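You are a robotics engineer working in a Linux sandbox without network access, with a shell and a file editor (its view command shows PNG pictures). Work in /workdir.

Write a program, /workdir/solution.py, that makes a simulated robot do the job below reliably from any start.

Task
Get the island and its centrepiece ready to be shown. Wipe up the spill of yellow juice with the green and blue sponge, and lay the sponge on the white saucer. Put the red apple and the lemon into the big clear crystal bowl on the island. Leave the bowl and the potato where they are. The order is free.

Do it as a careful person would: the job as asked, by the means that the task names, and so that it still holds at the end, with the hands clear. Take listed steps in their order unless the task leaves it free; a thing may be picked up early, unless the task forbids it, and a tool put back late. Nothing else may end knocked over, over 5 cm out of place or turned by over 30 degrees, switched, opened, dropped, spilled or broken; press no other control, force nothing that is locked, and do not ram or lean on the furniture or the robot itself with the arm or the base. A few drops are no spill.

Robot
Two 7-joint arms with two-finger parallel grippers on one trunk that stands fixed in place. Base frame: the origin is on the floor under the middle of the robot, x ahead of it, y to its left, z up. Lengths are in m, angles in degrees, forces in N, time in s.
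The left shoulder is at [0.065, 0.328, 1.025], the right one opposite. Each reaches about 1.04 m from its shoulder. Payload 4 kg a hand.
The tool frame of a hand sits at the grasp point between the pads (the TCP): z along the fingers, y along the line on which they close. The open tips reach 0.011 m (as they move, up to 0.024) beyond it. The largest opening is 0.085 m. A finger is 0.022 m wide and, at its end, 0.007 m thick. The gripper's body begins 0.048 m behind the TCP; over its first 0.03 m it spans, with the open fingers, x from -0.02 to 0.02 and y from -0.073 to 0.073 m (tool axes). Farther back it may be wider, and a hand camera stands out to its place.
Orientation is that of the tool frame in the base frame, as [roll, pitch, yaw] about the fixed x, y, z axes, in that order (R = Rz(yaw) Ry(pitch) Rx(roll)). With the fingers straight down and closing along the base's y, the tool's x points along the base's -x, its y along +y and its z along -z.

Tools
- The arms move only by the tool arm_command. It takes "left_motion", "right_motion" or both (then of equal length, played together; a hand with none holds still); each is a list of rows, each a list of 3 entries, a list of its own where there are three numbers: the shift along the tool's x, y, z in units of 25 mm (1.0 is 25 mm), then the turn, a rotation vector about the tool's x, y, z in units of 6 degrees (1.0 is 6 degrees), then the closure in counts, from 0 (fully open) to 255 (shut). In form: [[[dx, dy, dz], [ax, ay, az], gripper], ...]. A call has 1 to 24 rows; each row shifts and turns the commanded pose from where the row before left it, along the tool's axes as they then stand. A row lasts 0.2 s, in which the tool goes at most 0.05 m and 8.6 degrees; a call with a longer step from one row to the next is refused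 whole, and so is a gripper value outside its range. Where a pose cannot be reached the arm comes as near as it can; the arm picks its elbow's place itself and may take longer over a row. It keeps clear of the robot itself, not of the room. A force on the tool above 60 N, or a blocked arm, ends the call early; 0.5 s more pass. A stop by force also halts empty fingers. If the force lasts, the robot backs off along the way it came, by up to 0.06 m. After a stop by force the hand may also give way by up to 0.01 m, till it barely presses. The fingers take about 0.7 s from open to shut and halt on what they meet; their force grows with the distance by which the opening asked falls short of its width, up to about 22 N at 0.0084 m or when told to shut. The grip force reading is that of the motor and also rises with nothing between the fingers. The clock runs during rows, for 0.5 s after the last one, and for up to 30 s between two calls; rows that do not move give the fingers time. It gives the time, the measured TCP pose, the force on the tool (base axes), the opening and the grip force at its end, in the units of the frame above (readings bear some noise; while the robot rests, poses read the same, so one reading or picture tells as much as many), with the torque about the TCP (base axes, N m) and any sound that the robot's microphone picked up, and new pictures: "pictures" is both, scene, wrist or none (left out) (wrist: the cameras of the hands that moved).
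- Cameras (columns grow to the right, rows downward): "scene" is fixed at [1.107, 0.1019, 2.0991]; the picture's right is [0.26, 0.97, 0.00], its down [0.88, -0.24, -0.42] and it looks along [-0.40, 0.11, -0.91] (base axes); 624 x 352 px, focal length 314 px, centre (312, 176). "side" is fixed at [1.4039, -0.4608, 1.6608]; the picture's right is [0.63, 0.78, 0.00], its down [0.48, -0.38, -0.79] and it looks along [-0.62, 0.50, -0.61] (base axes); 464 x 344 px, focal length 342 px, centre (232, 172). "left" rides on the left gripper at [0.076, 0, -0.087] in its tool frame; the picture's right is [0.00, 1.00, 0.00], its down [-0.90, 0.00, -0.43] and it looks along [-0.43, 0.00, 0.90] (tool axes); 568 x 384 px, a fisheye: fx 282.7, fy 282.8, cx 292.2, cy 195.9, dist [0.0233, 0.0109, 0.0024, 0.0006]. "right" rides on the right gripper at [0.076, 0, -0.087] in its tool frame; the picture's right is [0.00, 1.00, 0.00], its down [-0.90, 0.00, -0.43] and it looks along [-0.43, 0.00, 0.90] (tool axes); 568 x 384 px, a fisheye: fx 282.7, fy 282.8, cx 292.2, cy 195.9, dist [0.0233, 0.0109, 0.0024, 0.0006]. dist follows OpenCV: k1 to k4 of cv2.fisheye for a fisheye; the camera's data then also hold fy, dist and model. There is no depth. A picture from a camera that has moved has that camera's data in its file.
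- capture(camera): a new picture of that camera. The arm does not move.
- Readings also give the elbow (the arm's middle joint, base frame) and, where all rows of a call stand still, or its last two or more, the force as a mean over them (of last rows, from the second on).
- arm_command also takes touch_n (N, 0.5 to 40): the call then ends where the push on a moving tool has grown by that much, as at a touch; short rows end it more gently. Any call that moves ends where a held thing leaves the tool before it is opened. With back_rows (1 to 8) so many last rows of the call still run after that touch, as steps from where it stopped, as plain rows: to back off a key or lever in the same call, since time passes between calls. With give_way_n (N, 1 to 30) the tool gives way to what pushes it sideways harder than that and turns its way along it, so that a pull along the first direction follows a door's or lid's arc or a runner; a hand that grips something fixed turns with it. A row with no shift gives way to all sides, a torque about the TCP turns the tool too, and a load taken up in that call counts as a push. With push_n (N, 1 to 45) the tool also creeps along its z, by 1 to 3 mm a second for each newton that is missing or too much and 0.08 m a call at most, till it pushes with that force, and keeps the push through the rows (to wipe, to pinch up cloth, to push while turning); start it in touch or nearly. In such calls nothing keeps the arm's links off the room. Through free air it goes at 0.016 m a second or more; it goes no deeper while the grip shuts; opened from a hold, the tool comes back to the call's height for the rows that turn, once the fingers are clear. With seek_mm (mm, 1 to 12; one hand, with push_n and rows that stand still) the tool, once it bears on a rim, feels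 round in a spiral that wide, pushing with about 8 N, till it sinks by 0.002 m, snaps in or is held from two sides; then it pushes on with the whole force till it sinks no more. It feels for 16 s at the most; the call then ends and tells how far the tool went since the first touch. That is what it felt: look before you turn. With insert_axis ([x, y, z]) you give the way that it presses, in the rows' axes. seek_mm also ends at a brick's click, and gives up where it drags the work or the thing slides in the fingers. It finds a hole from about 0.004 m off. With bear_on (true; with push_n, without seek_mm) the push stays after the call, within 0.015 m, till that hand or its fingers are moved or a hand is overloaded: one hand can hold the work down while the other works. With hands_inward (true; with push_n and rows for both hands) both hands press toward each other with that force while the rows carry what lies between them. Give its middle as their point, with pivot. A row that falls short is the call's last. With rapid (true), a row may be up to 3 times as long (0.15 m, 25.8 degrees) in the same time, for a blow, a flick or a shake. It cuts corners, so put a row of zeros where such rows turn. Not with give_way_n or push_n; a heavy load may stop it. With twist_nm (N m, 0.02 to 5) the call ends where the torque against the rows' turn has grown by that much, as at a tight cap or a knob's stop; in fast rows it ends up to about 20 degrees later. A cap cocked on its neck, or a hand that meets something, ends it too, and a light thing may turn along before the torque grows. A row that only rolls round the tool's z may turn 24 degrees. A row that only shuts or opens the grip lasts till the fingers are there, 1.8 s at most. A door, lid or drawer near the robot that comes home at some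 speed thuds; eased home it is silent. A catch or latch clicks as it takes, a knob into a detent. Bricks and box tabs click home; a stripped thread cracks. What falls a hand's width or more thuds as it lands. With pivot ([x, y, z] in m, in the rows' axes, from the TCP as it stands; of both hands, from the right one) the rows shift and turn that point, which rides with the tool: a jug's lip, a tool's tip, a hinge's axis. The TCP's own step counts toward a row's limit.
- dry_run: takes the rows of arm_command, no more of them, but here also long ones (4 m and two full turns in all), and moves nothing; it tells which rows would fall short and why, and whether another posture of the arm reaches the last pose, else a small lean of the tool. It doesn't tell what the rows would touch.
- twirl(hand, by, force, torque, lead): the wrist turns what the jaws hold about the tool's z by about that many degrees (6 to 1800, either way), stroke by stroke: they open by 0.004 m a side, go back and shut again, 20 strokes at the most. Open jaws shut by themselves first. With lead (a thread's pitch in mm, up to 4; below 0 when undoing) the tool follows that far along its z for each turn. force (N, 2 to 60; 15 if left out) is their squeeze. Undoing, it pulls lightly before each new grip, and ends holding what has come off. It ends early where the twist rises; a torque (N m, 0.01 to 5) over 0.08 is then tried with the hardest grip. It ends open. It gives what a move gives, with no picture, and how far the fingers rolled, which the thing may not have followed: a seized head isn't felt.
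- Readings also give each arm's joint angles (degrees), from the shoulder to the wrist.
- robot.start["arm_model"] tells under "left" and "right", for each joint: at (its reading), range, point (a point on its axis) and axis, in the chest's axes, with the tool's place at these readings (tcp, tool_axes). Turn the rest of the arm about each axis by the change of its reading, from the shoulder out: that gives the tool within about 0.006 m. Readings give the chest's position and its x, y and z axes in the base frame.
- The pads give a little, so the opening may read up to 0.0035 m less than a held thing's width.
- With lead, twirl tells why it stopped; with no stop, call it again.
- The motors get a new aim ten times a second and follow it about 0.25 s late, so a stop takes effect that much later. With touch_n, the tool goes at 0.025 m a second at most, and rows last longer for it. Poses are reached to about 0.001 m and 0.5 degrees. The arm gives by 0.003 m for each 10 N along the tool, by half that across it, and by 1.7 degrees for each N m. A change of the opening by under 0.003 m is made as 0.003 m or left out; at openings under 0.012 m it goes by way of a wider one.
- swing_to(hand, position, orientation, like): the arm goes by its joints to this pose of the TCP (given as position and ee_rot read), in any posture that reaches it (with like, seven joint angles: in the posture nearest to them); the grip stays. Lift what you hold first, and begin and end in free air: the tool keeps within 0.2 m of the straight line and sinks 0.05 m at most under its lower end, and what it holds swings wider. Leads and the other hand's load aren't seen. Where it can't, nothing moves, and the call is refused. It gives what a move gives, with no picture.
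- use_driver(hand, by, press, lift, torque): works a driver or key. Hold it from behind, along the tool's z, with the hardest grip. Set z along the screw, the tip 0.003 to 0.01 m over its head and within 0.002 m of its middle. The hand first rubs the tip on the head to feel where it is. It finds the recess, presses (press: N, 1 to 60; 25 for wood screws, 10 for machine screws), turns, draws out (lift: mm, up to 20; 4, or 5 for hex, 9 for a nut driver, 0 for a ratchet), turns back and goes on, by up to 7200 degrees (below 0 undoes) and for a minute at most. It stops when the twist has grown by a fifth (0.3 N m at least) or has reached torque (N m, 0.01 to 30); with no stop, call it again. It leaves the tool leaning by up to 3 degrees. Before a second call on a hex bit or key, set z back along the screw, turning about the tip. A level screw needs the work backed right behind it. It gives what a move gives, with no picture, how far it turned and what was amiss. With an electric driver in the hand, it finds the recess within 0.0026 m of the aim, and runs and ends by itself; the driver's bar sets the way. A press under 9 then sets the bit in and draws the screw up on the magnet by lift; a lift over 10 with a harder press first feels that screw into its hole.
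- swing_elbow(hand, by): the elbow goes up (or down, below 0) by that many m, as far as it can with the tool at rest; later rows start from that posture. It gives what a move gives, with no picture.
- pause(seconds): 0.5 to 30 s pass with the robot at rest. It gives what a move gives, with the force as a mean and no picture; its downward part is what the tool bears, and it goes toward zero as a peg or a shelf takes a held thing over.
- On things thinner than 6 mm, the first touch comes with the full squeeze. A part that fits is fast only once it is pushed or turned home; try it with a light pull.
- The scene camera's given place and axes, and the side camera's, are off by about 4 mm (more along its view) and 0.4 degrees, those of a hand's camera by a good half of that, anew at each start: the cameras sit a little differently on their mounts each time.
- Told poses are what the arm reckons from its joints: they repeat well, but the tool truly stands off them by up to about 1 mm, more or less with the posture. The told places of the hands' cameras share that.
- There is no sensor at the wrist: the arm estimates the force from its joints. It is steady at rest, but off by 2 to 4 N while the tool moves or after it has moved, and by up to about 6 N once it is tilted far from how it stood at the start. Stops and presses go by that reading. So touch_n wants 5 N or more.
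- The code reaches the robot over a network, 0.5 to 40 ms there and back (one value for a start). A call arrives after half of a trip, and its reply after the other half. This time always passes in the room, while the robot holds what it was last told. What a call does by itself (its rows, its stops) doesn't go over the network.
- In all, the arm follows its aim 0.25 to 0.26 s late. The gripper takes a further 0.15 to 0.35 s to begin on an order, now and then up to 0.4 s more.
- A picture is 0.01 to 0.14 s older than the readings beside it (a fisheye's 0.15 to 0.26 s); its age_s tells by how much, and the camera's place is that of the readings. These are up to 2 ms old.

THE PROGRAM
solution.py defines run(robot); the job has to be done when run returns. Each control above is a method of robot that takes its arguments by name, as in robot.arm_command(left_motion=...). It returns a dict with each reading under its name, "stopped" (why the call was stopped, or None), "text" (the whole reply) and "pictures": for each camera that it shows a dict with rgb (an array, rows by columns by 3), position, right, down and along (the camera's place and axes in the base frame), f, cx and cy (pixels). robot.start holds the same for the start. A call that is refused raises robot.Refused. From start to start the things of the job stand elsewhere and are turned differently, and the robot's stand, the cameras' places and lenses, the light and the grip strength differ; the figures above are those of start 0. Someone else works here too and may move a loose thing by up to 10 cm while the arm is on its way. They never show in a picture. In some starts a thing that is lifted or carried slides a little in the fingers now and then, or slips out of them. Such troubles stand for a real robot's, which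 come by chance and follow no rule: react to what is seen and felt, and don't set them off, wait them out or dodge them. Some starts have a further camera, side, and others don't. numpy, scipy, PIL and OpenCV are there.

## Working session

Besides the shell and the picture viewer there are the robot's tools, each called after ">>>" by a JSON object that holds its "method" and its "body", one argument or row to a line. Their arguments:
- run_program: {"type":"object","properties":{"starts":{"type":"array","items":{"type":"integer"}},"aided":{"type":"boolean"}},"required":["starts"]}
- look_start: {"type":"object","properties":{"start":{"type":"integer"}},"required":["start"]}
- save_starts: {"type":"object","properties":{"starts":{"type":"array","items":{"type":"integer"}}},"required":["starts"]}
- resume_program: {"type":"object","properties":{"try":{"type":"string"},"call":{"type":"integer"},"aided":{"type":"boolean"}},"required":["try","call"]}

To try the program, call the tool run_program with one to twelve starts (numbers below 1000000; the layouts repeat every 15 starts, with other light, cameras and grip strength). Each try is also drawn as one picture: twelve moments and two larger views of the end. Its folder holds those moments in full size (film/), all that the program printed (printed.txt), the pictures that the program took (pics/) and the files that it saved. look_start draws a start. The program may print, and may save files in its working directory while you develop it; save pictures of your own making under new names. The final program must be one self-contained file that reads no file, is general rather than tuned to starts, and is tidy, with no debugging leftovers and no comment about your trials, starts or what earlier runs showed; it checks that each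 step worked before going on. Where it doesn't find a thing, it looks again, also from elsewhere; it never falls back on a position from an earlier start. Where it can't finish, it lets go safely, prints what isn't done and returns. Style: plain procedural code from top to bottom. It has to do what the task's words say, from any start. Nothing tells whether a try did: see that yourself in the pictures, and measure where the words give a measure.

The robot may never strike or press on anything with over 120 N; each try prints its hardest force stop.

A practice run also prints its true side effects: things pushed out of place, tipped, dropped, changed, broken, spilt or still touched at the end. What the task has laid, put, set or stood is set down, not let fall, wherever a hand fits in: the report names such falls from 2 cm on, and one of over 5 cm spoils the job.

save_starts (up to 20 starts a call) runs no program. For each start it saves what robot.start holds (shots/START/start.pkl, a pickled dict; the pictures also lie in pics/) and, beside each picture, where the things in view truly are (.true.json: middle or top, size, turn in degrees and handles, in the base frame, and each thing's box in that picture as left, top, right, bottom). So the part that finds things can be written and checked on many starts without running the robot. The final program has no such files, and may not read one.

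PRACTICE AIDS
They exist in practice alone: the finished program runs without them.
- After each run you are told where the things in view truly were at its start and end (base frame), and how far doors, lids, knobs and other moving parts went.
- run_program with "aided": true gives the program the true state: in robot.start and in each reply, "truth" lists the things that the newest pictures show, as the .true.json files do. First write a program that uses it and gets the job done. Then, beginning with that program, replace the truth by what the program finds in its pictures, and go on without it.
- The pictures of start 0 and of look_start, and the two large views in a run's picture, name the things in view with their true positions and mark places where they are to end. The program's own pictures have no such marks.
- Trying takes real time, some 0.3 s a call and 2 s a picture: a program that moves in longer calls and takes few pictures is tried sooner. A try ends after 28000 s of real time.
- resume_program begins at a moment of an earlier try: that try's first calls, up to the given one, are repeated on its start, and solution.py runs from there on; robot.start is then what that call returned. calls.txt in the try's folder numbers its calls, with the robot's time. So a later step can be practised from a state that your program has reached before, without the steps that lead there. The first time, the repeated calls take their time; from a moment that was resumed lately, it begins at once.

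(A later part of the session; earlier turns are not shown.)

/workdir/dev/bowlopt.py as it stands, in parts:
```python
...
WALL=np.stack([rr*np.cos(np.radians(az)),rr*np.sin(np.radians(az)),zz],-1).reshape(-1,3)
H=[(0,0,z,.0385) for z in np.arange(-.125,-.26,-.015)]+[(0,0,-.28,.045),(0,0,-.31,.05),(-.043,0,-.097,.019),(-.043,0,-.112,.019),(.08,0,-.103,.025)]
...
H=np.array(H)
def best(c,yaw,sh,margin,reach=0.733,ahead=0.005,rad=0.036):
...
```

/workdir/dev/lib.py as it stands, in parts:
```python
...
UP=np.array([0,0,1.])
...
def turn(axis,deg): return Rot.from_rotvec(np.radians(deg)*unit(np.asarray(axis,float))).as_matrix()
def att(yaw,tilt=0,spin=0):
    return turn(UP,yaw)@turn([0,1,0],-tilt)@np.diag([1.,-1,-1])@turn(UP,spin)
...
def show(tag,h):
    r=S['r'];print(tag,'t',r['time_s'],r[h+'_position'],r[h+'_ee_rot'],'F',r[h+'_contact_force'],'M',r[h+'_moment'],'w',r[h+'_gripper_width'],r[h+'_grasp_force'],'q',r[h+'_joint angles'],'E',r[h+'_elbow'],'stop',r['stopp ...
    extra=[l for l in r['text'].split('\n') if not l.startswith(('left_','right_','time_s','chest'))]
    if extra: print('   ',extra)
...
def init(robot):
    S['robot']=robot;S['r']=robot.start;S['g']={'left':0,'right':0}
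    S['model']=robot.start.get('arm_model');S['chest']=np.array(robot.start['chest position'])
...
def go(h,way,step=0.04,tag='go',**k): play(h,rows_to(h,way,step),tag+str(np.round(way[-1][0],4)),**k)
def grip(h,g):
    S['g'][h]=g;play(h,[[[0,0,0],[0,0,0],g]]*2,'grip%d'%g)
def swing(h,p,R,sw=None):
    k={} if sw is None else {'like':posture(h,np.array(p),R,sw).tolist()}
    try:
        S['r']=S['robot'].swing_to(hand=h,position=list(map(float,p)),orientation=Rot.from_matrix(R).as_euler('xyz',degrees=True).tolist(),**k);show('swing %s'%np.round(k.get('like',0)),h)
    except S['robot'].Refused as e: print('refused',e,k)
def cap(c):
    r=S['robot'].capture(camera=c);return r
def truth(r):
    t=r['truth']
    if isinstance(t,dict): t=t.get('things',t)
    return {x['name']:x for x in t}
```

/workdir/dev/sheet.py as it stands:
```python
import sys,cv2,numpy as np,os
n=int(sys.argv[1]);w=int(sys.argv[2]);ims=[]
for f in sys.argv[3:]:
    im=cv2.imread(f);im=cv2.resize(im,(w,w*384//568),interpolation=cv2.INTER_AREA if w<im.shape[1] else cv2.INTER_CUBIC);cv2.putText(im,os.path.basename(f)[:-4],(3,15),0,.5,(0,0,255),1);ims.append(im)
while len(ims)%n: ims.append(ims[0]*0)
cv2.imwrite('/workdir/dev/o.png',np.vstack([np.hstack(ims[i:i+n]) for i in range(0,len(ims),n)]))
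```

```bash
cd /workdir/dev; cat > t.py <<'E'
from lib import *
exec(open('bowlopt.py').read())
for c,yaw,sh,m in (((.933,.41),-146,.33,.011),((1,.18),169,.33,.006),((.95,-.37),169,-.33,.011)):
    c=np.array([*c,.925]);sh=np.array([.06,sh,1.0248])
    p,a,k=best(c,yaw,sh,m);print(c,m,p.round(3),a.round(1),k);R=att(*a);p=p+c
    tree=cKDTree(WALL@turn(UP,yaw).T+c)
    for ang in (10,20,25,30,40):
        d=-att(yaw+180,ang)[:,2]
        print(ang,[int(1000*(tree.query(H[:,:3]@R.T+p+s*d)[0]-H[:,3]).min()) for s in np.arange(0,.26,.02)],[int(1000*np.linalg.norm(p+s*d-.3095*R[:,2]-sh)) for s in np.arange(0,.26,.04)])
E
python3 t.py
```

```text
[0.933 0.41  0.925] 0.011 [0.028 0.014 0.08 ] [25.2 44.4 -2.2] [ 8 15 16 18 23 24 27]
10 [10, 13, 15, 17, 20, 26, 30, 33, 37, 42, 51, 60, 69] [732, 739, 747, 758, 770, 784, 800]
20 [10, 10, 10, 11, 12, 15, 17, 18, 18, 21, 27, 31, 40] [732, 733, 736, 740, 747, 756, 767]
25 [10, 9, 8, 8, 9, 11, 10, 10, 11, 12, 17, 20, 29] [732, 730, 730, 732, 736, 742, 750]
30 [10, 8, 6, 6, 7, 5, 4, 4, 5, 5, 9, 11, 19] [732, 727, 724, 723, 724, 727, 733]
40 [10, 6, 3, 2, -1, -3, -5, -6, -6, -4, -1, 0, 9] [732, 721, 712, 705, 701, 698, 698]
[1.    0.18  0.925] 0.006 [0.023 0.013 0.11 ] [-5.  57.8 26. ] [ 5 13 17 23 27]
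10 [5, 8, 11, 15, 18, 21, 25, 28, 31, 36, 44, 56, 68] [733, 736, 742, 750, 760, 772, 786]
20 [5, 7, 8, 10, 11, 12, 14, 17, 20, 24, 31, 38, 47] [733, 729, 728, 729, 733, 738, 746]
25 [5, 6, 6, 7, 7, 7, 8, 10, 16, 21, 26, 31, 41] [733, 726, 721, 719, 719, 721, 725]
30 [5, 5, 4, 4, 3, 3, 4, 5, 8, 13, 21, 27, 38] [733, 722, 714, 709, 705, 704, 705]
40 [5, 3, 0, -1, -2, -3, -4, -3, -2, -2, 8, 15, 22] [733, 716, 701, 688, 677, 669, 663]
[ 0.95  -0.37   0.925] 0.011 [ 0.031 -0.002  0.08 ] [-2.4 44.5  2.2] [ 8 17 18 21 22 24 27]
10 [10, 13, 15, 17, 20, 26, 30, 33, 37, 43, 51, 60, 69] [732, 738, 745, 755, 766, 779, 794]
20 [10, 10, 10, 11, 12, 15, 17, 17, 18, 21, 27, 31, 40] [732, 731, 731, 734, 739, 746, 755]
25 [10, 9, 8, 8, 9, 11, 10, 10, 11, 12, 17, 20, 29] [732, 727, 724, 724, 725, 729, 735]
30 [10, 8, 6, 6, 7, 5, 4, 4, 5, 5, 9, 11, 19] [732, 724, 718, 713, 711, 712, 714]
40 [10, 6, 3, 2, -1, -3, -5, -6, -6, -4, -1, 0, 9] [732, 717, 704, 693, 684, 677, 673]
```

```bash
cd /workdir/dev
python3 - <<'E'
s=open('lib.py').read().replace("('left_','right_','time_s','chest')","('left_','right_','time_s','chest','left joints','right joints')")
open('lib.py','w').write(s)
E
cat > exp2.py <<'E'
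def run(robot):
    init(robot);T=truth(robot.start)
    c=np.array(T['crystal bowl']['centre']);c[2]=.925;yaw=T['crystal bowl']['yaw']
    h='left' if c[1]>0 else 'right';sh=np.array([.06,.33 if h=='left' else -.33,1.0248])
    first=True
    for name,rad in (('apple',.036),('lemon',.029)):
        pb,a,k=best(c,yaw,sh,0.006 if h=='left' else 0.009,rad=rad-0.005);print(name,pb,a);pb=pb+c
        p=np.array(T[name]['centre']);y0=np.degrees(np.arctan2(*(p-sh)[1::-1]))
        y=y0 if name=='apple' else (T[name]['yaw']-y0+90)%180-90+y0
        R=att(y)
        if first: swing(h,p+.15*UP,R,-25 if h=='left' else 25)
        else: go(h,[(p+.15*UP,R)])
        first=False;grip(h,0)
        go(h,[(p+.004*UP,R)],0.025);grip(h,255)
        d=-att(yaw+180,20)[:,2];way=[]
        for s in (0.22,0.18,0.14,0.1,0.06,0.03,0):
            t=a[1]
            while np.linalg.norm(pb+s*d-.3095*att(a[0],t)[:,2]-sh)>.7335: t+=.25
            way.append((pb+s*d,att(a[0],t,a[2])))
        go(h,[(p+.12*UP,R)]);print(truth(cap(h)).get(name))
        go(h,[(way[0][0]-0.2*att(a[0])[:,0],way[0][1]),way[0]]);cap(h)
        go(h,way[1:],0.015,touch_n=6);print(truth(cap(h)).get(name));cap('side')
        grip(h,0 if name=='apple' else 45);print(truth(cap(h)).get(name))
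        go(h,way[::-1][1:],0.02);cap(h)
        go(h,[(way[0][0]-0.2*att(a[0])[:,0],way[0][1])])
    cap('scene')
E
cat lib.py bowlopt.py exp2.py > ../solution.py
```

```text
(no output)
```

>>> {"method": "run_program", "body": {
  "starts": [1,3],
  "aided": true
}}

```text
start 1: the program ran to its end; ended at 69 s after 33 calls; force stops 0; side effects: sponge was laid on the spill, not wiped over it; picture: runs/006_start1/film.png
truly, at the start (base frame, m): sponge middle [0.289, 0.139, 0.941]; saucer middle [0.303, -0.172, 0.935], turned -16.0 degrees; apple middle [0.424, 0.46, 0.958], turned 157.0 degrees; crystal bowl middle [1.0, 0.18, 1.07], turned 169.0 degrees; lemon middle [0.524, 0.399, 0.953], turned -93.0 degrees; potato middle [0.578, -0.09, 0.951], turned -180.0 degrees
truly, at the end (base frame, m): sponge middle [0.289, 0.139, 0.941]; saucer middle [0.303, -0.172, 0.935], turned -16.0 degrees; apple middle [1.01, 0.221, 0.996], turned 62.0 degrees; crystal bowl middle [1.0, 0.18, 1.07], turned 169.0 degrees; lemon middle [1.003, 0.148, 0.989], turned -135.0 degrees; potato middle [0.578, -0.09, 0.951], turned -180.0 degrees
8, -38.4, 68.1, 15.8, 91.0, -91.0] E [0.2109, 0.428, 1.4052] stop None
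go[0.524 0.399 0.957] t 44.4 [0.5234, 0.3992, 0.9564] [-179.7, 0.0, 86.9] F [-0.9, 0.5, 0.2] M [-0.05, -0.06, -0.1] w 0.0847 0.0 q [-32.3, 31.4, -37.6, 88.4, 20.2, 67.4, -96.0] E [0.2392, 0.4509, 1.386] stop None
grip255 t 46.4 [0.5232, 0.3991, 0.9578] [-179.8, -0.1, 86.9] F [-0.9, 0.3, 2.2] M [0.07, -0.15, -0.03] w 0.0541 21.4 q [-32.3, 31.2, -37.6, 88.3, 20.1, 67.5, -95.9] E [0.238, 0.4509, 1.3872] stop None
go[0.524 0.399 1.073] t 47.5 [0.5238, 0.3983, 1.0727] [-179.8, -0.1, 86.9] F [-1.0, 0.6, -3.1] M [-0.05, -0.19, -0.11] w 0.0541 21.5 q [-31.9, 26.6, -39.1, 73.0, 16.5, 86.1, -92.2] E [0.213, 0.433, 1.403] stop None
{'name': 'lemon', 'centre': [0.524, 0.398, 1.068], 'size': [0.084, 0.058, 0.057], 'yaw': -94.0, 'tilt': 1, 'foot_top_z': [1.039, 1.098]}
go[0.9496 0.2078 1.2422] t 52.9 [0.9503, 0.2099, 1.244] [-143.1, -51.3, -49.1] F [-2.9, 0.1, -2.3] M [-0.02, -0.29, 0.05] w 0.0541 22.1 q [6.1, 58.3, -55.1, 7.4, 59.6, 57.8, 17.7] E [0.4142, 0.3002, 1.25] stop None
go[1.0235 0.1935 1.0355] t 61.5 [1.0123, 0.1965, 1.069] [-144.4, -50.0, -47.9] F [-1.9, 0.0, 0.1] M [0.04, -0.24, 0.02] w 0.0541 21.6 q [4.5, 70.1, -48.5, 14.8, 59.4, 42.6, 10.1] E [0.4529, 0.307, 1.173] stop stopped in row 15 (left hand): the force on the tool changed by as much as was asked; the commanded pose now lies on the row's line, as far along as the tool got
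    ["stopped in row 15 (left hand): the force on the tool changed by as much as was asked; the commanded pose now lies on the row's line, as far along as the tool got"]
{'name': 'lemon', 'centre': [1.016, 0.196, 1.067], 'size': [0.084, 0.058, 0.057], 'yaw': 132.0, 'tilt': 58, 'foot_top_z': [1.009, 1.124]}
grip45 t 63.0 [1.0116, 0.1963, 1.0679] [-145.2, -49.5, -47.2] F [-1.4, 1.0, -0.8] M [-0.04, -0.26, -0.03] w 0.07 0.1 q [5.1, 70.6, -49.1, 12.7, 58.7, 44.1, 11.8] E [0.454, 0.3022, 1.1689] stop None
{'name': 'lemon', 'centre': [1.003, 0.148, 0.989], 'size': [0.084, 0.058, 0.057], 'yaw': -134.0, 'tilt': 44, 'foot_top_z': [0.946, 1.032]}
go[0.9496 0.2078 1.2422] t 66.5 [0.9497, 0.2082, 1.2423] [-143.0, -51.1, -49.3] F [-1.6, 1.1, -1.2] M [-0.06, -0.33, -0.02] w 0.07 0.2 q [5.8, 57.6, -48.9, 9.0, 53.5, 56.9, 17.2] E [0.4121, 0.3022, 1.2539] stop None
go[0.7504 0.2252 1.2422] t 68.8 [0.7503, 0.2248, 1.242] [-142.8, -50.9, -49.4] F [-2.1, 0.2, -0.8] M [0.01, -0.3, 0.05] w 0.07 0.1 q [-22.7, 23.8, -52.2, 77.9, 54.8, 34.9, -16.8] E [0.2091, 0.4008, 1.4118] stop None

start 3: the program ran to its end; ended at 67 s after 33 calls; force stops 0; side effects: lemon broken; sponge was laid on the spill, not wiped over it; picture: runs/006_start3/film.png
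truly, at the start (base frame, m): sponge middle [0.501, -0.518, 0.941]; saucer middle [0.325, -0.739, 0.935], turned -162.0 degrees; apple middle [0.267, -0.195, 0.958], turned -64.0 degrees; crystal bowl middle [0.95, -0.37, 1.07], turned 169.0 degrees; lemon middle [0.574, -0.046, 0.953], turned -138.0 degrees; potato middle [0.563, -0.64, 0.951], turned -180.0 degrees
truly, at the end (base frame, m): sponge middle [0.501, -0.518, 0.941]; saucer middle [0.325, -0.739, 0.935], turned -162.0 degrees; apple middle [0.93, -0.372, 0.997], turned -98.0 degrees; crystal bowl middle [0.95, -0.37, 1.07], turned 169.0 degrees; lemon middle [0.998, -0.383, 0.99], turned 26.0 degrees; potato middle [0.563, -0.64, 0.951], turned -180.0 degrees
, -2.2] E [0.3661, -0.2551, 1.3042] stop None
go[ 0.574 -0.046  0.957] t 44.9 [0.5746, -0.0458, 0.9565] [179.8, -0.1, 42.3] F [0.3, -0.2, -0.1] M [0.1, 0.25, 0.12] w 0.0853 0.0 q [6.1, 53.4, -59.1, 60.0, 43.8, 86.6, -11.9] E [0.393, -0.303, 1.28] stop None
grip255 t 46.9 [0.5746, -0.0459, 0.9585] [179.7, -0.3, 42.3] F [-0.4, -0.9, 2.7] M [0.13, 0.19, 0.05] w 0.0504 31.4 q [6.1, 53.2, -59.1, 60.0, 43.8, 86.6, -11.9] E [0.3929, -0.303, 1.281] stop None
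go[ 0.574 -0.046  1.073] t 48.2 [0.5742, -0.0461, 1.0715] [-179.9, 0.2, 42.3] F [-1.2, 0.1, -1.6] M [0.19, -0.02, 0.19] w 0.0488 33.5 q [12.0, 49.7, -59.5, 40.5, 42.5, 104.1, -5.0] E [0.372, -0.2731, 1.301] stop None
{'name': 'lemon', 'centre': [0.573, -0.046, 1.066], 'size': [0.084, 0.058, 0.057], 'yaw': -138.0, 'tilt': 0, 'foot_top_z': [1.037, 1.095]}
go[ 0.9071 -0.3579  1.2026] t 53.0 [0.9051, -0.361, 1.2021] [-177.8, -47.0, -5.7] F [-1.4, -1.0, -2.4] M [0.07, 0.08, 0.05] w 0.0488 33.7 q [-5.9, 55.5, -49.4, 11.2, 49.4, 70.1, -8.1] E [0.4009, -0.3729, 1.2669] stop None
go[ 0.981  -0.3723  0.9959] t 59.6 [0.9545, -0.3672, 1.0702] [-178.1, -43.7, -5.4] F [-0.7, -0.6, 0.0] M [0.27, 0.04, 0.07] w 0.0488 34.3 q [-5.0, 66.6, -46.5, 8.7, 47.5, 63.7, -6.6] E [0.4418, -0.3709, 1.196] stop stopped in row 12 (right hand): the force on the tool changed by as much as was asked; the commanded pose now lies on the row's line, as far along as the tool got
    ["stopped in row 12 (right hand): the force on the tool changed by as much as was asked; the commanded pose now lies on the row's line, as far along as the tool got"]
{'name': 'lemon', 'centre': [0.958, -0.367, 1.066], 'size': [0.084, 0.058, 0.057], 'yaw': 174.0, 'tilt': 42, 'foot_top_z': [1.016, 1.116]}
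grip45 t 61.6 [0.9545, -0.3673, 1.0702] [-178.1, -43.7, -5.4] F [-0.4, -0.7, -0.4] M [0.27, 0.01, 0.06] w 0.0704 0.0 q [-5.0, 66.6, -46.5, 8.8, 47.5, 63.7, -6.6] E [0.4418, -0.3709, 1.196] stop None
{'name': 'lemon', 'centre': [0.998, -0.383, 0.99], 'size': [0.084, 0.058, 0.057], 'yaw': 26.0, 'tilt': 125, 'foot_top_z': [0.932, 1.048]}
go[ 0.9071 -0.3579  1.2026] t 65.4 [0.9065, -0.3576, 1.2021] [-178.0, -46.9, -5.2] F [-0.1, -0.4, -0.5] M [0.1, 0.0, 0.07] w 0.0704 0.0 q [-4.6, 55.8, -44.0, 9.1, 44.1, 70.6, -6.5] E [0.404, -0.3651, 1.2651] stop None
go[ 0.7073 -0.3491  1.2026] t 67.4 [0.7068, -0.3487, 1.2026] [-178.1, -47.5, -5.2] F [-0.5, -0.8, -0.2] M [0.05, -0.02, 0.02] w 0.0704 0.1 q [-37.5, 22.3, -55.1, 78.0, 37.6, 44.6, -28.6] E [0.1778, -0.431, 1.4159] stop None
```

```bash
cd /workdir/runs
for s in 1 3; do echo; sed -E 's/ M \[[^]]*\]//; s/ E \[[^]]*\]//' 006_start$s/printed.txt | cut -c1-230 | head -17; done; cd ../dev; python3 sheet.py 4 450 $(ls ../runs/006_start1/pics/*.png | grep -v 000_ | head -12) $(ls ../runs/006_start3/pics/*.png | grep -v 000_ | tail -6 | head -4)
```

```text
apple [0.02349676 0.01348376 0.11048246] [-4.99147651 57.82118789 26.01928549]
swing [-68.  19. -68.  84.  17.  89. -19.] t 8.8 [0.4243, 0.46, 1.108] [-180.0, 0.1, 19.6] F [-1.6, -0.1, -0.3] w 0.0853 0.1 q [-64.9, 19.9, -64.4, 82.4, 17.9, 88.9, -18.1] stop None
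grip0 t 9.7 [0.4242, 0.4601, 1.108] [-180.0, 0.1, 19.6] F [-1.7, 0.0, -0.3] w 0.0853 0.1 q [-64.9, 19.9, -64.4, 82.4, 17.8, 88.9, -18.2] stop None
go[0.424 0.46  0.962] t 11.4 [0.4244, 0.4601, 0.9624] [-180.0, 0.2, 19.6] F [-1.2, 0.4, 0.0] w 0.0853 0.0 q [-60.8, 26.5, -58.0, 102.7, 24.7, 64.9, -25.1] stop None
grip255 t 13.2 [0.4239, 0.4599, 0.963] [-179.9, 0.1, 19.6] F [-1.0, -0.1, 0.2] w 0.0717 21.0 q [-60.8, 26.3, -58.1, 102.8, 24.6, 64.8, -25.1] stop None
go[0.424 0.46  1.078] t 14.3 [0.4232, 0.4598, 1.0771] [-180.0, -0.2, 19.7] F [-0.7, 1.8, -3.1] w 0.0717 21.4 q [-65.0, 19.8, -62.7, 87.9, 17.7, 82.9, -18.2] stop None
{'name': 'apple', 'centre': [0.424, 0.46, 1.072], 'size': [0.075, 0.075, 0.065], 'yaw': 157.0, 'tilt': 0, 'foot_top_z': [1.039, 1.105]}
go[0.9496 0.2078 1.2422] t 18.6 [0.9506, 0.2099, 1.2432] [-143.1, -51.1, -48.9] F [-2.8, -0.2, -2.7] w 0.0717 21.4 q [6.7, 58.6, -55.1, 6.3, 60.0, 58.2, 17.9] stop None
go[1.0235 0.1935 1.0355] t 28.8 [1.0234, 0.193, 1.0363] [-144.7, -49.5, -47.9] F [-2.1, 0.3, -3.9] w 0.0717 21.5 q [6.6, 74.5, -49.6, 8.5, 58.3, 42.6, 14.3] stop None
{'name': 'apple', 'centre': [1.028, 0.192, 1.033], 'size': [0.075, 0.075, 0.065], 'yaw': 96.0, 'tilt': 58, 'foot_top_z': [0.975, 1.092]}
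grip0 t 30.9 [1.0238, 0.1932, 1.0352] [-144.7, -49.5, -47.9] F [-2.2, 1.1, -1.6] w 0.0853 0.0 q [6.6, 74.6, -49.5, 8.5, 58.3, 42.5, 14.3] stop None
{'name': 'apple', 'centre': [1.012, 0.22, 0.997], 'size': [0.075, 0.075, 0.065], 'yaw': 70.0, 'tilt': 92, 'foot_top_z': [0.945, 1.049]}
go[0.9496 0.2078 1.2422] t 34.5 [0.9493, 0.2084, 1.2427] [-143.4, -51.1, -48.8] F [-2.6, 0.5, -2.2] w 0.0853 0.0 q [6.3, 58.3, -53.9, 7.3, 58.6, 58.0, 17.5] stop None
go[0.7504 0.2252 1.2422] t 36.8 [0.7509, 0.2252, 1.2424] [-142.8, -51.0, -49.1] F [-1.5, -0.4, -2.6] w 0.0853 0.1 q [-25.4, 25.8, -58.1, 77.8, 60.2, 37.4, -19.9] stop None
lemon [0.02349676 0.01348377 0.11048246] [-4.99147374 57.82118844 26.01928763]
go[0.524 0.399 1.103] t 41.6 [0.5243, 0.3989, 1.104] [179.8, 0.0, 87.0] F [-0.7, -0.4, 0.2] w 0.0847 0.1 q [-31.0, 25.8, -38.4, 68.1, 15.7, 91.0, -91.1] stop None
grip0 t 42.5 [0.5243, 0.3993, 1.1034] [179.9, -0.1, 86.8] F [-0.8, -0.1, -0.4] w 0.0847 0.1 q [-31.0, 25.8, -38.4, 68.1, 15.8, 91.0, -91.0] stop None

apple [ 0.03185918 -0.00309703  0.0734936 ] [-3.7784293  45.67558935  1.93035287]
swing [ -78.   17. -131.  103.   13.   88.  -22.] t 11.2 [0.2676, -0.1954, 1.1081] [179.9, 0.0, 33.2] F [-0.9, -1.2, 0.6] w 0.0853 0.1 q [-72.9, 17.1, -123.4, 102.0, 14.3, 87.7, -19.2] stop None
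grip0 t 12.1 [0.2675, -0.1954, 1.108] [179.9, 0.0, 33.2] F [-0.8, -1.2, 0.6] w 0.0853 0.3 q [-72.8, 17.1, -123.4, 102.0, 14.3, 87.7, -19.2] stop None
go[ 0.267 -0.195  0.962] t 13.9 [0.2662, -0.195, 0.9624] [-179.9, 0.2, 33.3] F [-1.0, -1.1, -0.5] w 0.0853 0.0 q [-60.2, 4.4, -94.4, 123.9, 5.1, 56.8, -3.8] stop None
grip255 t 15.7 [0.2671, -0.1942, 0.9628] [-179.9, 0.2, 33.1] F [-2.1, -1.2, 0.2] w 0.0732 39.0 q [-59.4, 3.8, -93.2, 123.7, 4.5, 56.8, -3.3] stop None
go[ 0.267 -0.195  1.078] t 17.0 [0.2656, -0.1952, 1.078] [-179.9, 0.0, 33.0] F [-1.3, -1.0, -3.7] w 0.0732 38.4 q [-72.8, 16.8, -121.8, 107.2, 14.3, 82.1, -19.2] stop None
{'name': 'apple', 'centre': [0.265, -0.195, 1.073], 'size': [0.075, 0.075, 0.065], 'yaw': -64.0, 'tilt': 0, 'foot_top_z': [1.04, 1.106]}
go[ 0.908  -0.3587  1.2052] t 21.9 [0.9087, -0.3584, 1.2068] [-177.6, -47.8, -6.8] F [-0.9, -0.2, -1.3] w 0.0732 38.7 q [-4.7, 56.3, -54.0, 9.3, 55.5, 70.5, -9.1] stop None
go[ 0.9819 -0.3731  0.9985] t 31.4 [0.9787, -0.374, 1.0082] [-178.3, -45.6, -6.2] F [0.5, -0.7, 1.0] w 0.0732 38.7 q [-7.7, 70.0, -48.9, 16.8, 53.5, 53.5, -12.5] stop stopped in row 17 (right hand): the force on the tool changed b
    ["stopped in row 17 (right hand): the force on the tool changed by as much as was asked; the commanded pose now lies on the row's line, as far along as the tool got"]
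{'name': 'apple', 'centre': [0.982, -0.374, 1.004], 'size': [0.075, 0.075, 0.065], 'yaw': -100.0, 'tilt': 45, 'foot_top_z': [0.951, 1.057]}
grip0 t 32.8 [0.9775, -0.3734, 1.0078] [-178.3, -45.6, -6.3] F [0.1, -1.5, -0.6] w 0.0853 0.1 q [-8.1, 69.7, -48.7, 17.9, 53.6, 53.1, -13.2] stop None
{'name': 'apple', 'centre': [0.958, -0.371, 0.999], 'size': [0.075, 0.075, 0.065], 'yaw': -105.0, 'tilt': 79, 'foot_top_z': [0.95, 1.049]}
go[ 0.908  -0.3587  1.2052] t 36.3 [0.9081, -0.3583, 1.2059] [-177.9, -47.4, -6.7] F [-1.2, -0.6, -1.1] w 0.0853 0.0 q [-3.6, 56.6, -49.1, 7.2, 51.0, 71.4, -7.9] stop None
go[ 0.7084 -0.3456  1.2052] t 39.3 [0.7096, -0.3455, 1.2054] [-177.9, -47.4, -6.7] F [-1.1, 0.0, 0.0] w 0.0853 0.1 q [-37.7, 24.1, -59.2, 76.8, 43.4, 47.5, -33.8] stop None
lemon [ 0.03097651 -0.00228833  0.07089777] [-2.53438968 44.00325767  1.9154154 ]
go[ 0.574 -0.046  1.103] t 42.3 [0.5729, -0.0464, 1.1042] [-179.8, 0.3, 41.8] F [-0.5, -0.9, -0.8] w 0.0853 0.0 q [15.5, 49.2, -57.2, 32.1, 42.3, 109.9, -2.1] stop None
```

View /workdir/dev/o.png

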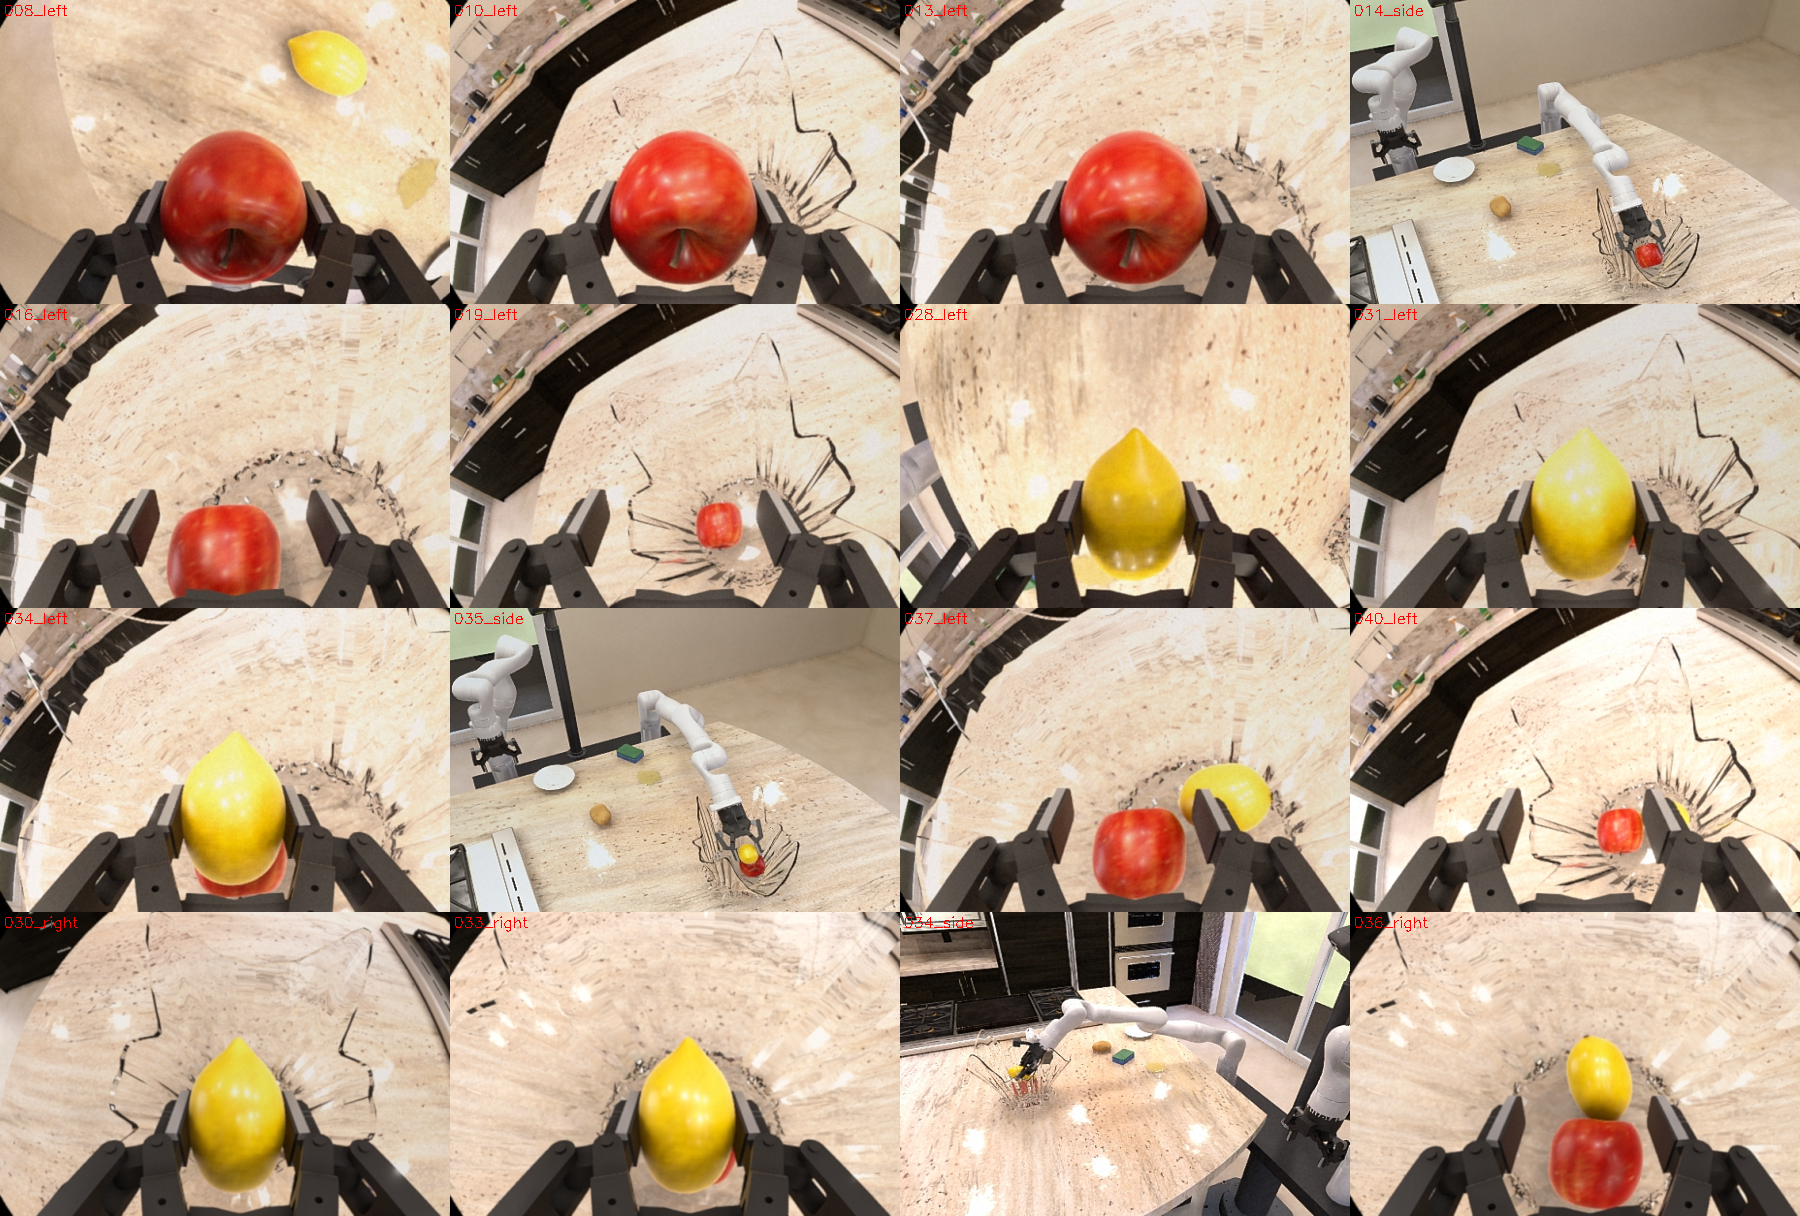

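```bash
cd /workdir/dev
cat > t.py <<'E'
from lib import *
exec(open('bowlopt.py').read())
def at(c,yaw,sh,margin,xy,tree,reach=0.7335,ahead=0.008,rad=0.029):
    def pr(v):
        R=att(*(v[1:]*30));return c+np.array([*xy,v[0]*.1])-ahead*R[:,2],R
    def con(v):
        p,R=pr(v);d=tree.query(H[:,:3]@R.T+p)[0]-H[:,3]-margin;o=p+ahead*R[:,2]
        return np.r_[d,reach-np.linalg.norm(p-.3095*R[:,2]-sh),tree.query(o)[0]-rad]*10
    y0=np.degrees(np.arctan2(*(c-sh)[1::-1]));out=[]
    for sp in(-70,-30,0,30,70):
        res=minimize(lambda v:v[0]+0.002*v[3]**2,np.array([1.7,y0/30,55/30,sp/30]),constraints={'type':'ineq','fun':con},bounds=[(.63,2.5),(-2,2),(0.5,2.5),(-3.5,3.5)],method='SLSQP',options={'maxiter':40})
        if con(res.x).min()>-.005: out.append((res.fun,res.x))
    if not out: return '   -      '
    v=min(out,key=lambda o:o[0])[1];return '%3d(%2d,%3d)'%(v[0]*100,v[2]*30,v[3]*30)
for c,yaw,sh in (((.933,.41),34,.33),((1,.18),-11,.33),((.95,-.37),-11,-.33)):
    c=np.array([*c,.925]);sh=np.array([.06,sh,1.0248]);tree=cKDTree(WALL@turn(UP,yaw).T+c);print(c)
    for x in (-.04,-.02,0,.02,.04,.06):
        print('%5.2f'%x,[at(c,yaw,sh,.006,(turn(UP,yaw)@[x,y,0])[:2],tree) for y in(-.04,-.02,0,.02,.04)])
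E
time python3 t.py
```

```text
[0.933 0.41  0.925]
-0.04 ['140(37,-59)', '157(36, 51)', '156(37, 60)', '203(41, 96)', '210(46,-22)']
-0.02 ['111(37,-55)', '130(37, 52)', '132(36,  7)', '182(41, 96)', '201(45, -8)']
 0.00 [' 86(39,-55)', '104(38, 56)', ' 95(37,  7)', '114(43, 29)', '178(45,  0)']
 0.02 ['100(45,-39)', ' 68(40,-20)', ' 65(39,  4)', '   -      ', '178(44, 28)']
 0.04 ['107(47, 47)', ' 78(44, 46)', ' 63(47,  0)', ' 94(53, 43)', '171(45, 49)']
 0.06 ['130(52, 35)', ' 81(49, 38)', ' 75(48, 56)', '113(60,-35)', '171(48, 64)']
[1.    0.18  0.925]
-0.04 ['   -      ', '182(49,-35)', '188(49,-58)', '181(49, 67)', '   -      ']
-0.02 ['   -      ', '162(51,-32)', '169(51,-55)', '161(51, 32)', '154(61,-104)']
 0.00 ['149(57,-40)', '141(53,-27)', '150(55,-14)', '141(53, 27)', '145(56, 41)']
 0.02 ['132(60,-38)', '116(56,-27)', '128(57,  0)', '115(56, 27)', '128(59, 38)']
 0.04 ['144(65,-46)', '115(61,-22)', '113(61,  0)', '114(61, 24)', '143(65, 47)']
 0.06 ['152(71,-55)', '137(68,-33)', '134(68,  0)', '135(68, 35)', '152(70, 56)']
[ 0.95  -0.37   0.925]
-0.04 ['243(49,-39)', '148(36,-34)', '153(36,-60)', '148(36, 34)', '143(37, 59)']
-0.02 ['   -      ', '125(37,-31)', '136(38,-51)', '126(38, 31)', '115(39, 54)']
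 0.00 ['101(45,-46)', '101(39,-29)', '102(39, -8)', '102(40, 29)', ' 91(41, 52)']
 0.02 ['101(49,-38)', ' 79(42,-37)', ' 70(40, -5)', ' 74(41, 22)', '100(45, 39)']
 0.04 ['112(48,-99)', ' 93(51,-45)', ' 63(46, -1)', ' 86(46,-45)', '117(50,-46)']
 0.06 ['130(59,-78)', ' 82(49,-78)', ' 75(49,-55)', ' 81(50,-39)', '130(55,-40)']
real	0m27.379s
user	0m26.159s
sys	0m0.313s
```

```bash
cd /workdir/dev
cat > exp3.py <<'E'
def run(robot):
    init(robot);T=truth(robot.start)
    c=np.array(T['crystal bowl']['centre']);c[2]=.925;yaw=T['crystal bowl']['yaw']
    h='left' if c[1]>0 else 'right';sh=np.array([.06,.33 if h=='left' else -.33,1.0248])
    first=True
    for name,rad,gs in (('lemon',.029,(72,82,92)),('apple',.036,(22,32,42))):
        pb,a,k=best(c,yaw,sh,(0.003 if first else 0.0) if h=='left' else 0.009,reach=.734,rad=rad-0.005);print(name,pb,a);pb=pb+c
        p=np.array(T[name]['centre']);y0=np.degrees(np.arctan2(*(p-sh)[1::-1]))
        y=y0 if name=='apple' else (T[name]['yaw']-y0+90)%180-90+y0
        R=att(y)
        if first: swing(h,p+.15*UP,R,-25 if h=='left' else 25)
        else: go(h,[(p+.15*UP,R)])
        first=False;grip(h,0)
        go(h,[(p+.07*UP,R)]);cap(h)
        go(h,[(p+.007*UP,R)],0.025)
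        for g in gs: grip(h,g)
        d=-att(yaw+180,20)[:,2];way=[]
        for s in (0.22,0.18,0.14,0.1,0.06,0.03,0):
            t=a[1]
            while np.linalg.norm(pb+s*d-.3095*att(a[0],t)[:,2]-sh)>.7345: t+=.25
            way.append((pb+s*d,att(a[0],t,a[2])))
        go(h,[(p+.12*UP,R)])
        go(h,[(way[0][0]-0.2*att(a[0])[:,0],way[0][1]),way[0]])
        go(h,way[1:],0.015,touch_n=6);print(truth(cap(h)).get(name))
        grip(h,0 if name=='apple' else 55);print(truth(cap(h)))
        go(h,way[::-1][1:],0.02);cap(h)
        go(h,[(way[0][0]-0.2*att(a[0])[:,0],way[0][1])])
    cap('scene')
E
cat lib.py bowlopt.py exp3.py > ../solution.py
cat > log.sh <<'E'
sed -E 's/ M \[[^]]*\]//; s/ E \[[^]]*\]//; s/ q \[[^]]*\]//; s/stop None//' $1/printed.txt | cut -c1-${2:-200}
E
```

```text
(no output)
```

>>> {"method": "run_program", "body": {
  "starts": [1,3],
  "aided": true
}}

```text
start 1: the program ran to its end; ended at 67 s after 35 calls; force stops 0; side effects: sponge was laid on the spill, not wiped over it; picture: runs/007_start1/film.png
truly, at the start (base frame, m): sponge middle [0.289, 0.139, 0.941]; saucer middle [0.303, -0.172, 0.935], turned -16.0 degrees; apple middle [0.424, 0.46, 0.958], turned 157.0 degrees; crystal bowl middle [1.0, 0.18, 1.07], turned 169.0 degrees; lemon middle [0.524, 0.399, 0.953], turned -93.0 degrees; potato middle [0.578, -0.09, 0.951], turned -180.0 degrees
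truly, at the end (base frame, m): sponge middle [0.289, 0.139, 0.941]; saucer middle [0.303, -0.172, 0.935], turned -16.0 degrees; apple middle [0.421, 0.458, 0.958], turned 155.0 degrees; crystal bowl middle [0.999, 0.18, 1.07], turned 169.0 degrees; lemon middle [1.043, 0.196, 0.99], turned 150.0 degrees; potato middle [0.578, -0.09, 0.951], turned -180.0 degrees
ded pose is now the measured one']
go[0.9445 0.2069 1.2244] t 50.2 [0.9445, 0.2068, 1.2241] [-150.3, -50.7, -42.2] F [-1.1, -0.5, -1.6] M [-0.02, -0.33, -0.01] w 0.0707 0.0 q [7.8, 59.8, -55.9, 3.4, 59.3, 61.8, 16.9] E [0.4192, 0.2892, 1.2411] stop None
go[1.0184 0.1926 1.0177] t 59.1 [1.0117, 0.1935, 1.0381] [-151.1, -49.4, -41.2] F [-2.2, -0.3, -3.5] M [0.04, -0.55, 0.17] w 0.0707 0.0 q [6.6, 73.4, -50.3, 8.4, 57.9, 46.5, 11.6] E [0.4599, 0.2912, 1.149] stop stopped in row 16 (left hand): the force on the tool changed by as much as was asked; the commanded pose now lies on the row's line, as far along as the tool got
    ["stopped in row 16 (left hand): the force on the tool changed by as much as was asked; the commanded pose now lies on the row's line, as far along as the tool got"]
{'name': 'apple', 'centre': [0.421, 0.458, 0.958], 'size': [0.075, 0.075, 0.065], 'yaw': 155.0, 'tilt': 0, 'foot_top_z': [0.925, 0.99]}
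grip0 t 60.6 [1.0117, 0.1938, 1.0391] [-151.2, -49.5, -41.1] F [-2.2, -1.0, -3.2] M [-0.06, -0.58, 0.23] w 0.0853 0.0 q [6.4, 73.2, -50.2, 9.0, 57.9, 46.3, 11.2] E [0.4601, 0.2929, 1.151] stop None
{'sponge': {'name': 'sponge', 'centre': [0.289, 0.139, 0.941], 'corners': [[0.265, 0.091, 0.928], [0.343, 0.136, 0.928], [0.313, 0.187, 0.928], [0.235, 0.142, 0.942]], 'top_z': 0.957}, 'saucer': {'name': 'saucer', 'centre': [0.303, -0.172, 0.935], 'size': [0.15, 0.148, 0.02], 'yaw': -16.0, 'tilt': 0, 'foot_top_z': [0.925, 0.945]}, 'apple': {'name': 'apple', 'centre': [0.421, 0.458, 0.958], 'size': [0.075, 0.075, 0.065], 'yaw': 155.0, 'tilt': 0, 'foot_top_z': [0.925, 0.99]}, 'crystal bowl': {'name': 'crystal bowl', 'centre': [0.999, 0.18, 1.07], 'size': [0.356, 0.259, 0.29], 'yaw': 169.0, 'tilt': 0, 'foot_top_z': [0.925, 1.215]}, 'lemon': {'name': 'lemon', 'centre': [1.043, 0.196, 0.99], 'size': [0.084, 0.058, 0.057], 'yaw': 150.0, 'tilt': 27, 'foot_top_z': [0.944, 1.036]}, 'potato': {'name': 'potato', 'centre': [0.578, -0.09, 0.951], 'size': [0.092, 0.064, 0.052], 'yaw': -180.0, 'tilt': 0, 'foot_top_z': [0.925, 0.977]}}
go[0.9445 0.2069 1.2244] t 64.3 [0.9446, 0.2077, 1.2235] [-150.4, -50.6, -42.2] F [-1.8, 0.2, -1.0] M [-0.12, -0.32, 0.06] w 0.0853 0.0 q [7.9, 59.8, -49.7, 2.7, 52.7, 62.0, 17.8] E [0.4192, 0.2882, 1.24] stop None
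go[0.7455 0.2265 1.2244] t 66.6 [0.7453, 0.2272, 1.2233] [-149.5, -51.2, -42.7] F [-1.3, 0.6, -1.4] M [-0.11, -0.32, 0.08] w 0.0853 0.1 q [-24.4, 25.0, -54.6, 78.8, 54.3, 36.3, -19.5] E [0.214, 0.4091, 1.4079] stop None

start 3: the program ran to its end; ended at 73 s after 35 calls; force stops 0; side effects: sponge was laid on the spill, not wiped over it; picture: runs/007_start3/film.png
truly, at the start (base frame, m): sponge middle [0.501, -0.518, 0.941]; saucer middle [0.325, -0.739, 0.935], turned -162.0 degrees; apple middle [0.267, -0.195, 0.958], turned -64.0 degrees; crystal bowl middle [0.95, -0.37, 1.07], turned 169.0 degrees; lemon middle [0.574, -0.046, 0.953], turned -138.0 degrees; potato middle [0.563, -0.64, 0.951], turned -180.0 degrees
truly, at the end (base frame, m): sponge middle [0.501, -0.518, 0.941]; saucer middle [0.325, -0.739, 0.935], turned -162.0 degrees; apple middle [0.913, -0.388, 1.001], turned 154.0 degrees; crystal bowl middle [0.95, -0.37, 1.07], turned 169.0 degrees; lemon middle [0.994, -0.378, 0.99], turned 169.0 degrees; potato middle [0.563, -0.64, 0.951], turned -180.0 degrees
-179.9, -0.3, 33.1] F [-0.9, -0.9, -3.6] M [0.16, 0.06, -0.07] w 0.0736 15.1 q [-10.4, -10.2, -34.5, 107.6, -5.9, 80.6, 10.4] E [-0.018, -0.322, 1.438] stop None
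go[ 0.908  -0.3587  1.2052] t 57.7 [0.9078, -0.3585, 1.2048] [-178.2, -47.2, -6.5] F [-0.9, 0.6, -2.5] M [-0.08, 0.01, 0.05] w 0.0736 14.9 q [-2.2, 55.5, -16.8, 6.5, 18.7, 71.1, -5.4] E [0.4049, -0.349, 1.265] stop None
go[ 0.9819 -0.3731  0.9985] t 65.0 [0.9621, -0.3691, 1.0563] [-178.0, -45.7, -6.5] F [-0.5, -0.7, -2.8] M [0.06, 0.09, 0.19] w 0.0736 14.5 q [-4.8, 62.6, -18.0, 18.9, 20.5, 53.7, -7.8] E [0.4311, -0.3668, 1.22] stop stopped in row 13 (right hand): the force on the tool changed by as much as was asked; the commanded pose now lies on the row's line, as far along as the tool got
    ["stopped in row 13 (right hand): the force on the tool changed by as much as was asked; the commanded pose now lies on the row's line, as far along as the tool got"]
{'name': 'apple', 'centre': [0.967, -0.369, 1.051], 'size': [0.075, 0.075, 0.065], 'yaw': -99.0, 'tilt': 41, 'foot_top_z': [0.998, 1.104]}
grip0 t 66.4 [0.9614, -0.3688, 1.057] [-178.0, -45.7, -6.5] F [-0.2, -0.7, 0.6] M [0.18, 0.29, 0.19] w 0.0853 0.0 q [-4.8, 62.4, -18.0, 19.4, 20.5, 53.5, -8.0] E [0.43, -0.3668, 1.222] stop None
{'sponge': {'name': 'sponge', 'centre': [0.501, -0.518, 0.941], 'corners': [[0.479, -0.567, 0.928], [0.555, -0.519, 0.928], [0.523, -0.469, 0.928], [0.447, -0.517, 0.954]], 'top_z': 0.957}, 'saucer': {'name': 'saucer', 'centre': [0.325, -0.739, 0.935], 'size': [0.15, 0.148, 0.02], 'yaw': -162.0, 'tilt': 0, 'foot_top_z': [0.925, 0.945]}, 'apple': {'name': 'apple', 'centre': [0.917, -0.381, 1.003], 'size': [0.075, 0.075, 0.065], 'yaw': -177.0, 'tilt': 63, 'foot_top_z': [0.951, 1.055]}, 'crystal bowl': {'name': 'crystal bowl', 'centre': [0.95, -0.37, 1.07], 'size': [0.356, 0.259, 0.29], 'yaw': 169.0, 'tilt': 0, 'foot_top_z': [0.925, 1.215]}, 'lemon': {'name': 'lemon', 'centre': [0.994, -0.38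, 0.99], 'size': [0.084, 0.058, 0.057], 'yaw': 169.0, 'tilt': 26, 'foot_top_z': [0.942, 1.038]}}
go[ 0.908  -0.3587  1.2052] t 70.2 [0.9083, -0.3587, 1.2051] [-177.8, -47.0, -6.6] F [0.4, -0.7, -0.7] M [0.14, 0.19, 0.19] w 0.0853 0.1 q [-1.6, 57.6, -18.5, 1.4, 20.2, 74.1, -4.3] E [0.4139, -0.346, 1.2519] stop None
go[ 0.7084 -0.3456  1.2052] t 73.2 [0.7087, -0.3453, 1.2055] [-177.8, -47.1, -6.6] F [-0.7, -1.0, 0.5] M [0.23, 0.17, 0.2] w 0.0853 0.1 q [-14.7, 16.2, -20.2, 77.3, 15.1, 41.1, -15.1] E [0.1698, -0.3648, 1.429] stop None
```

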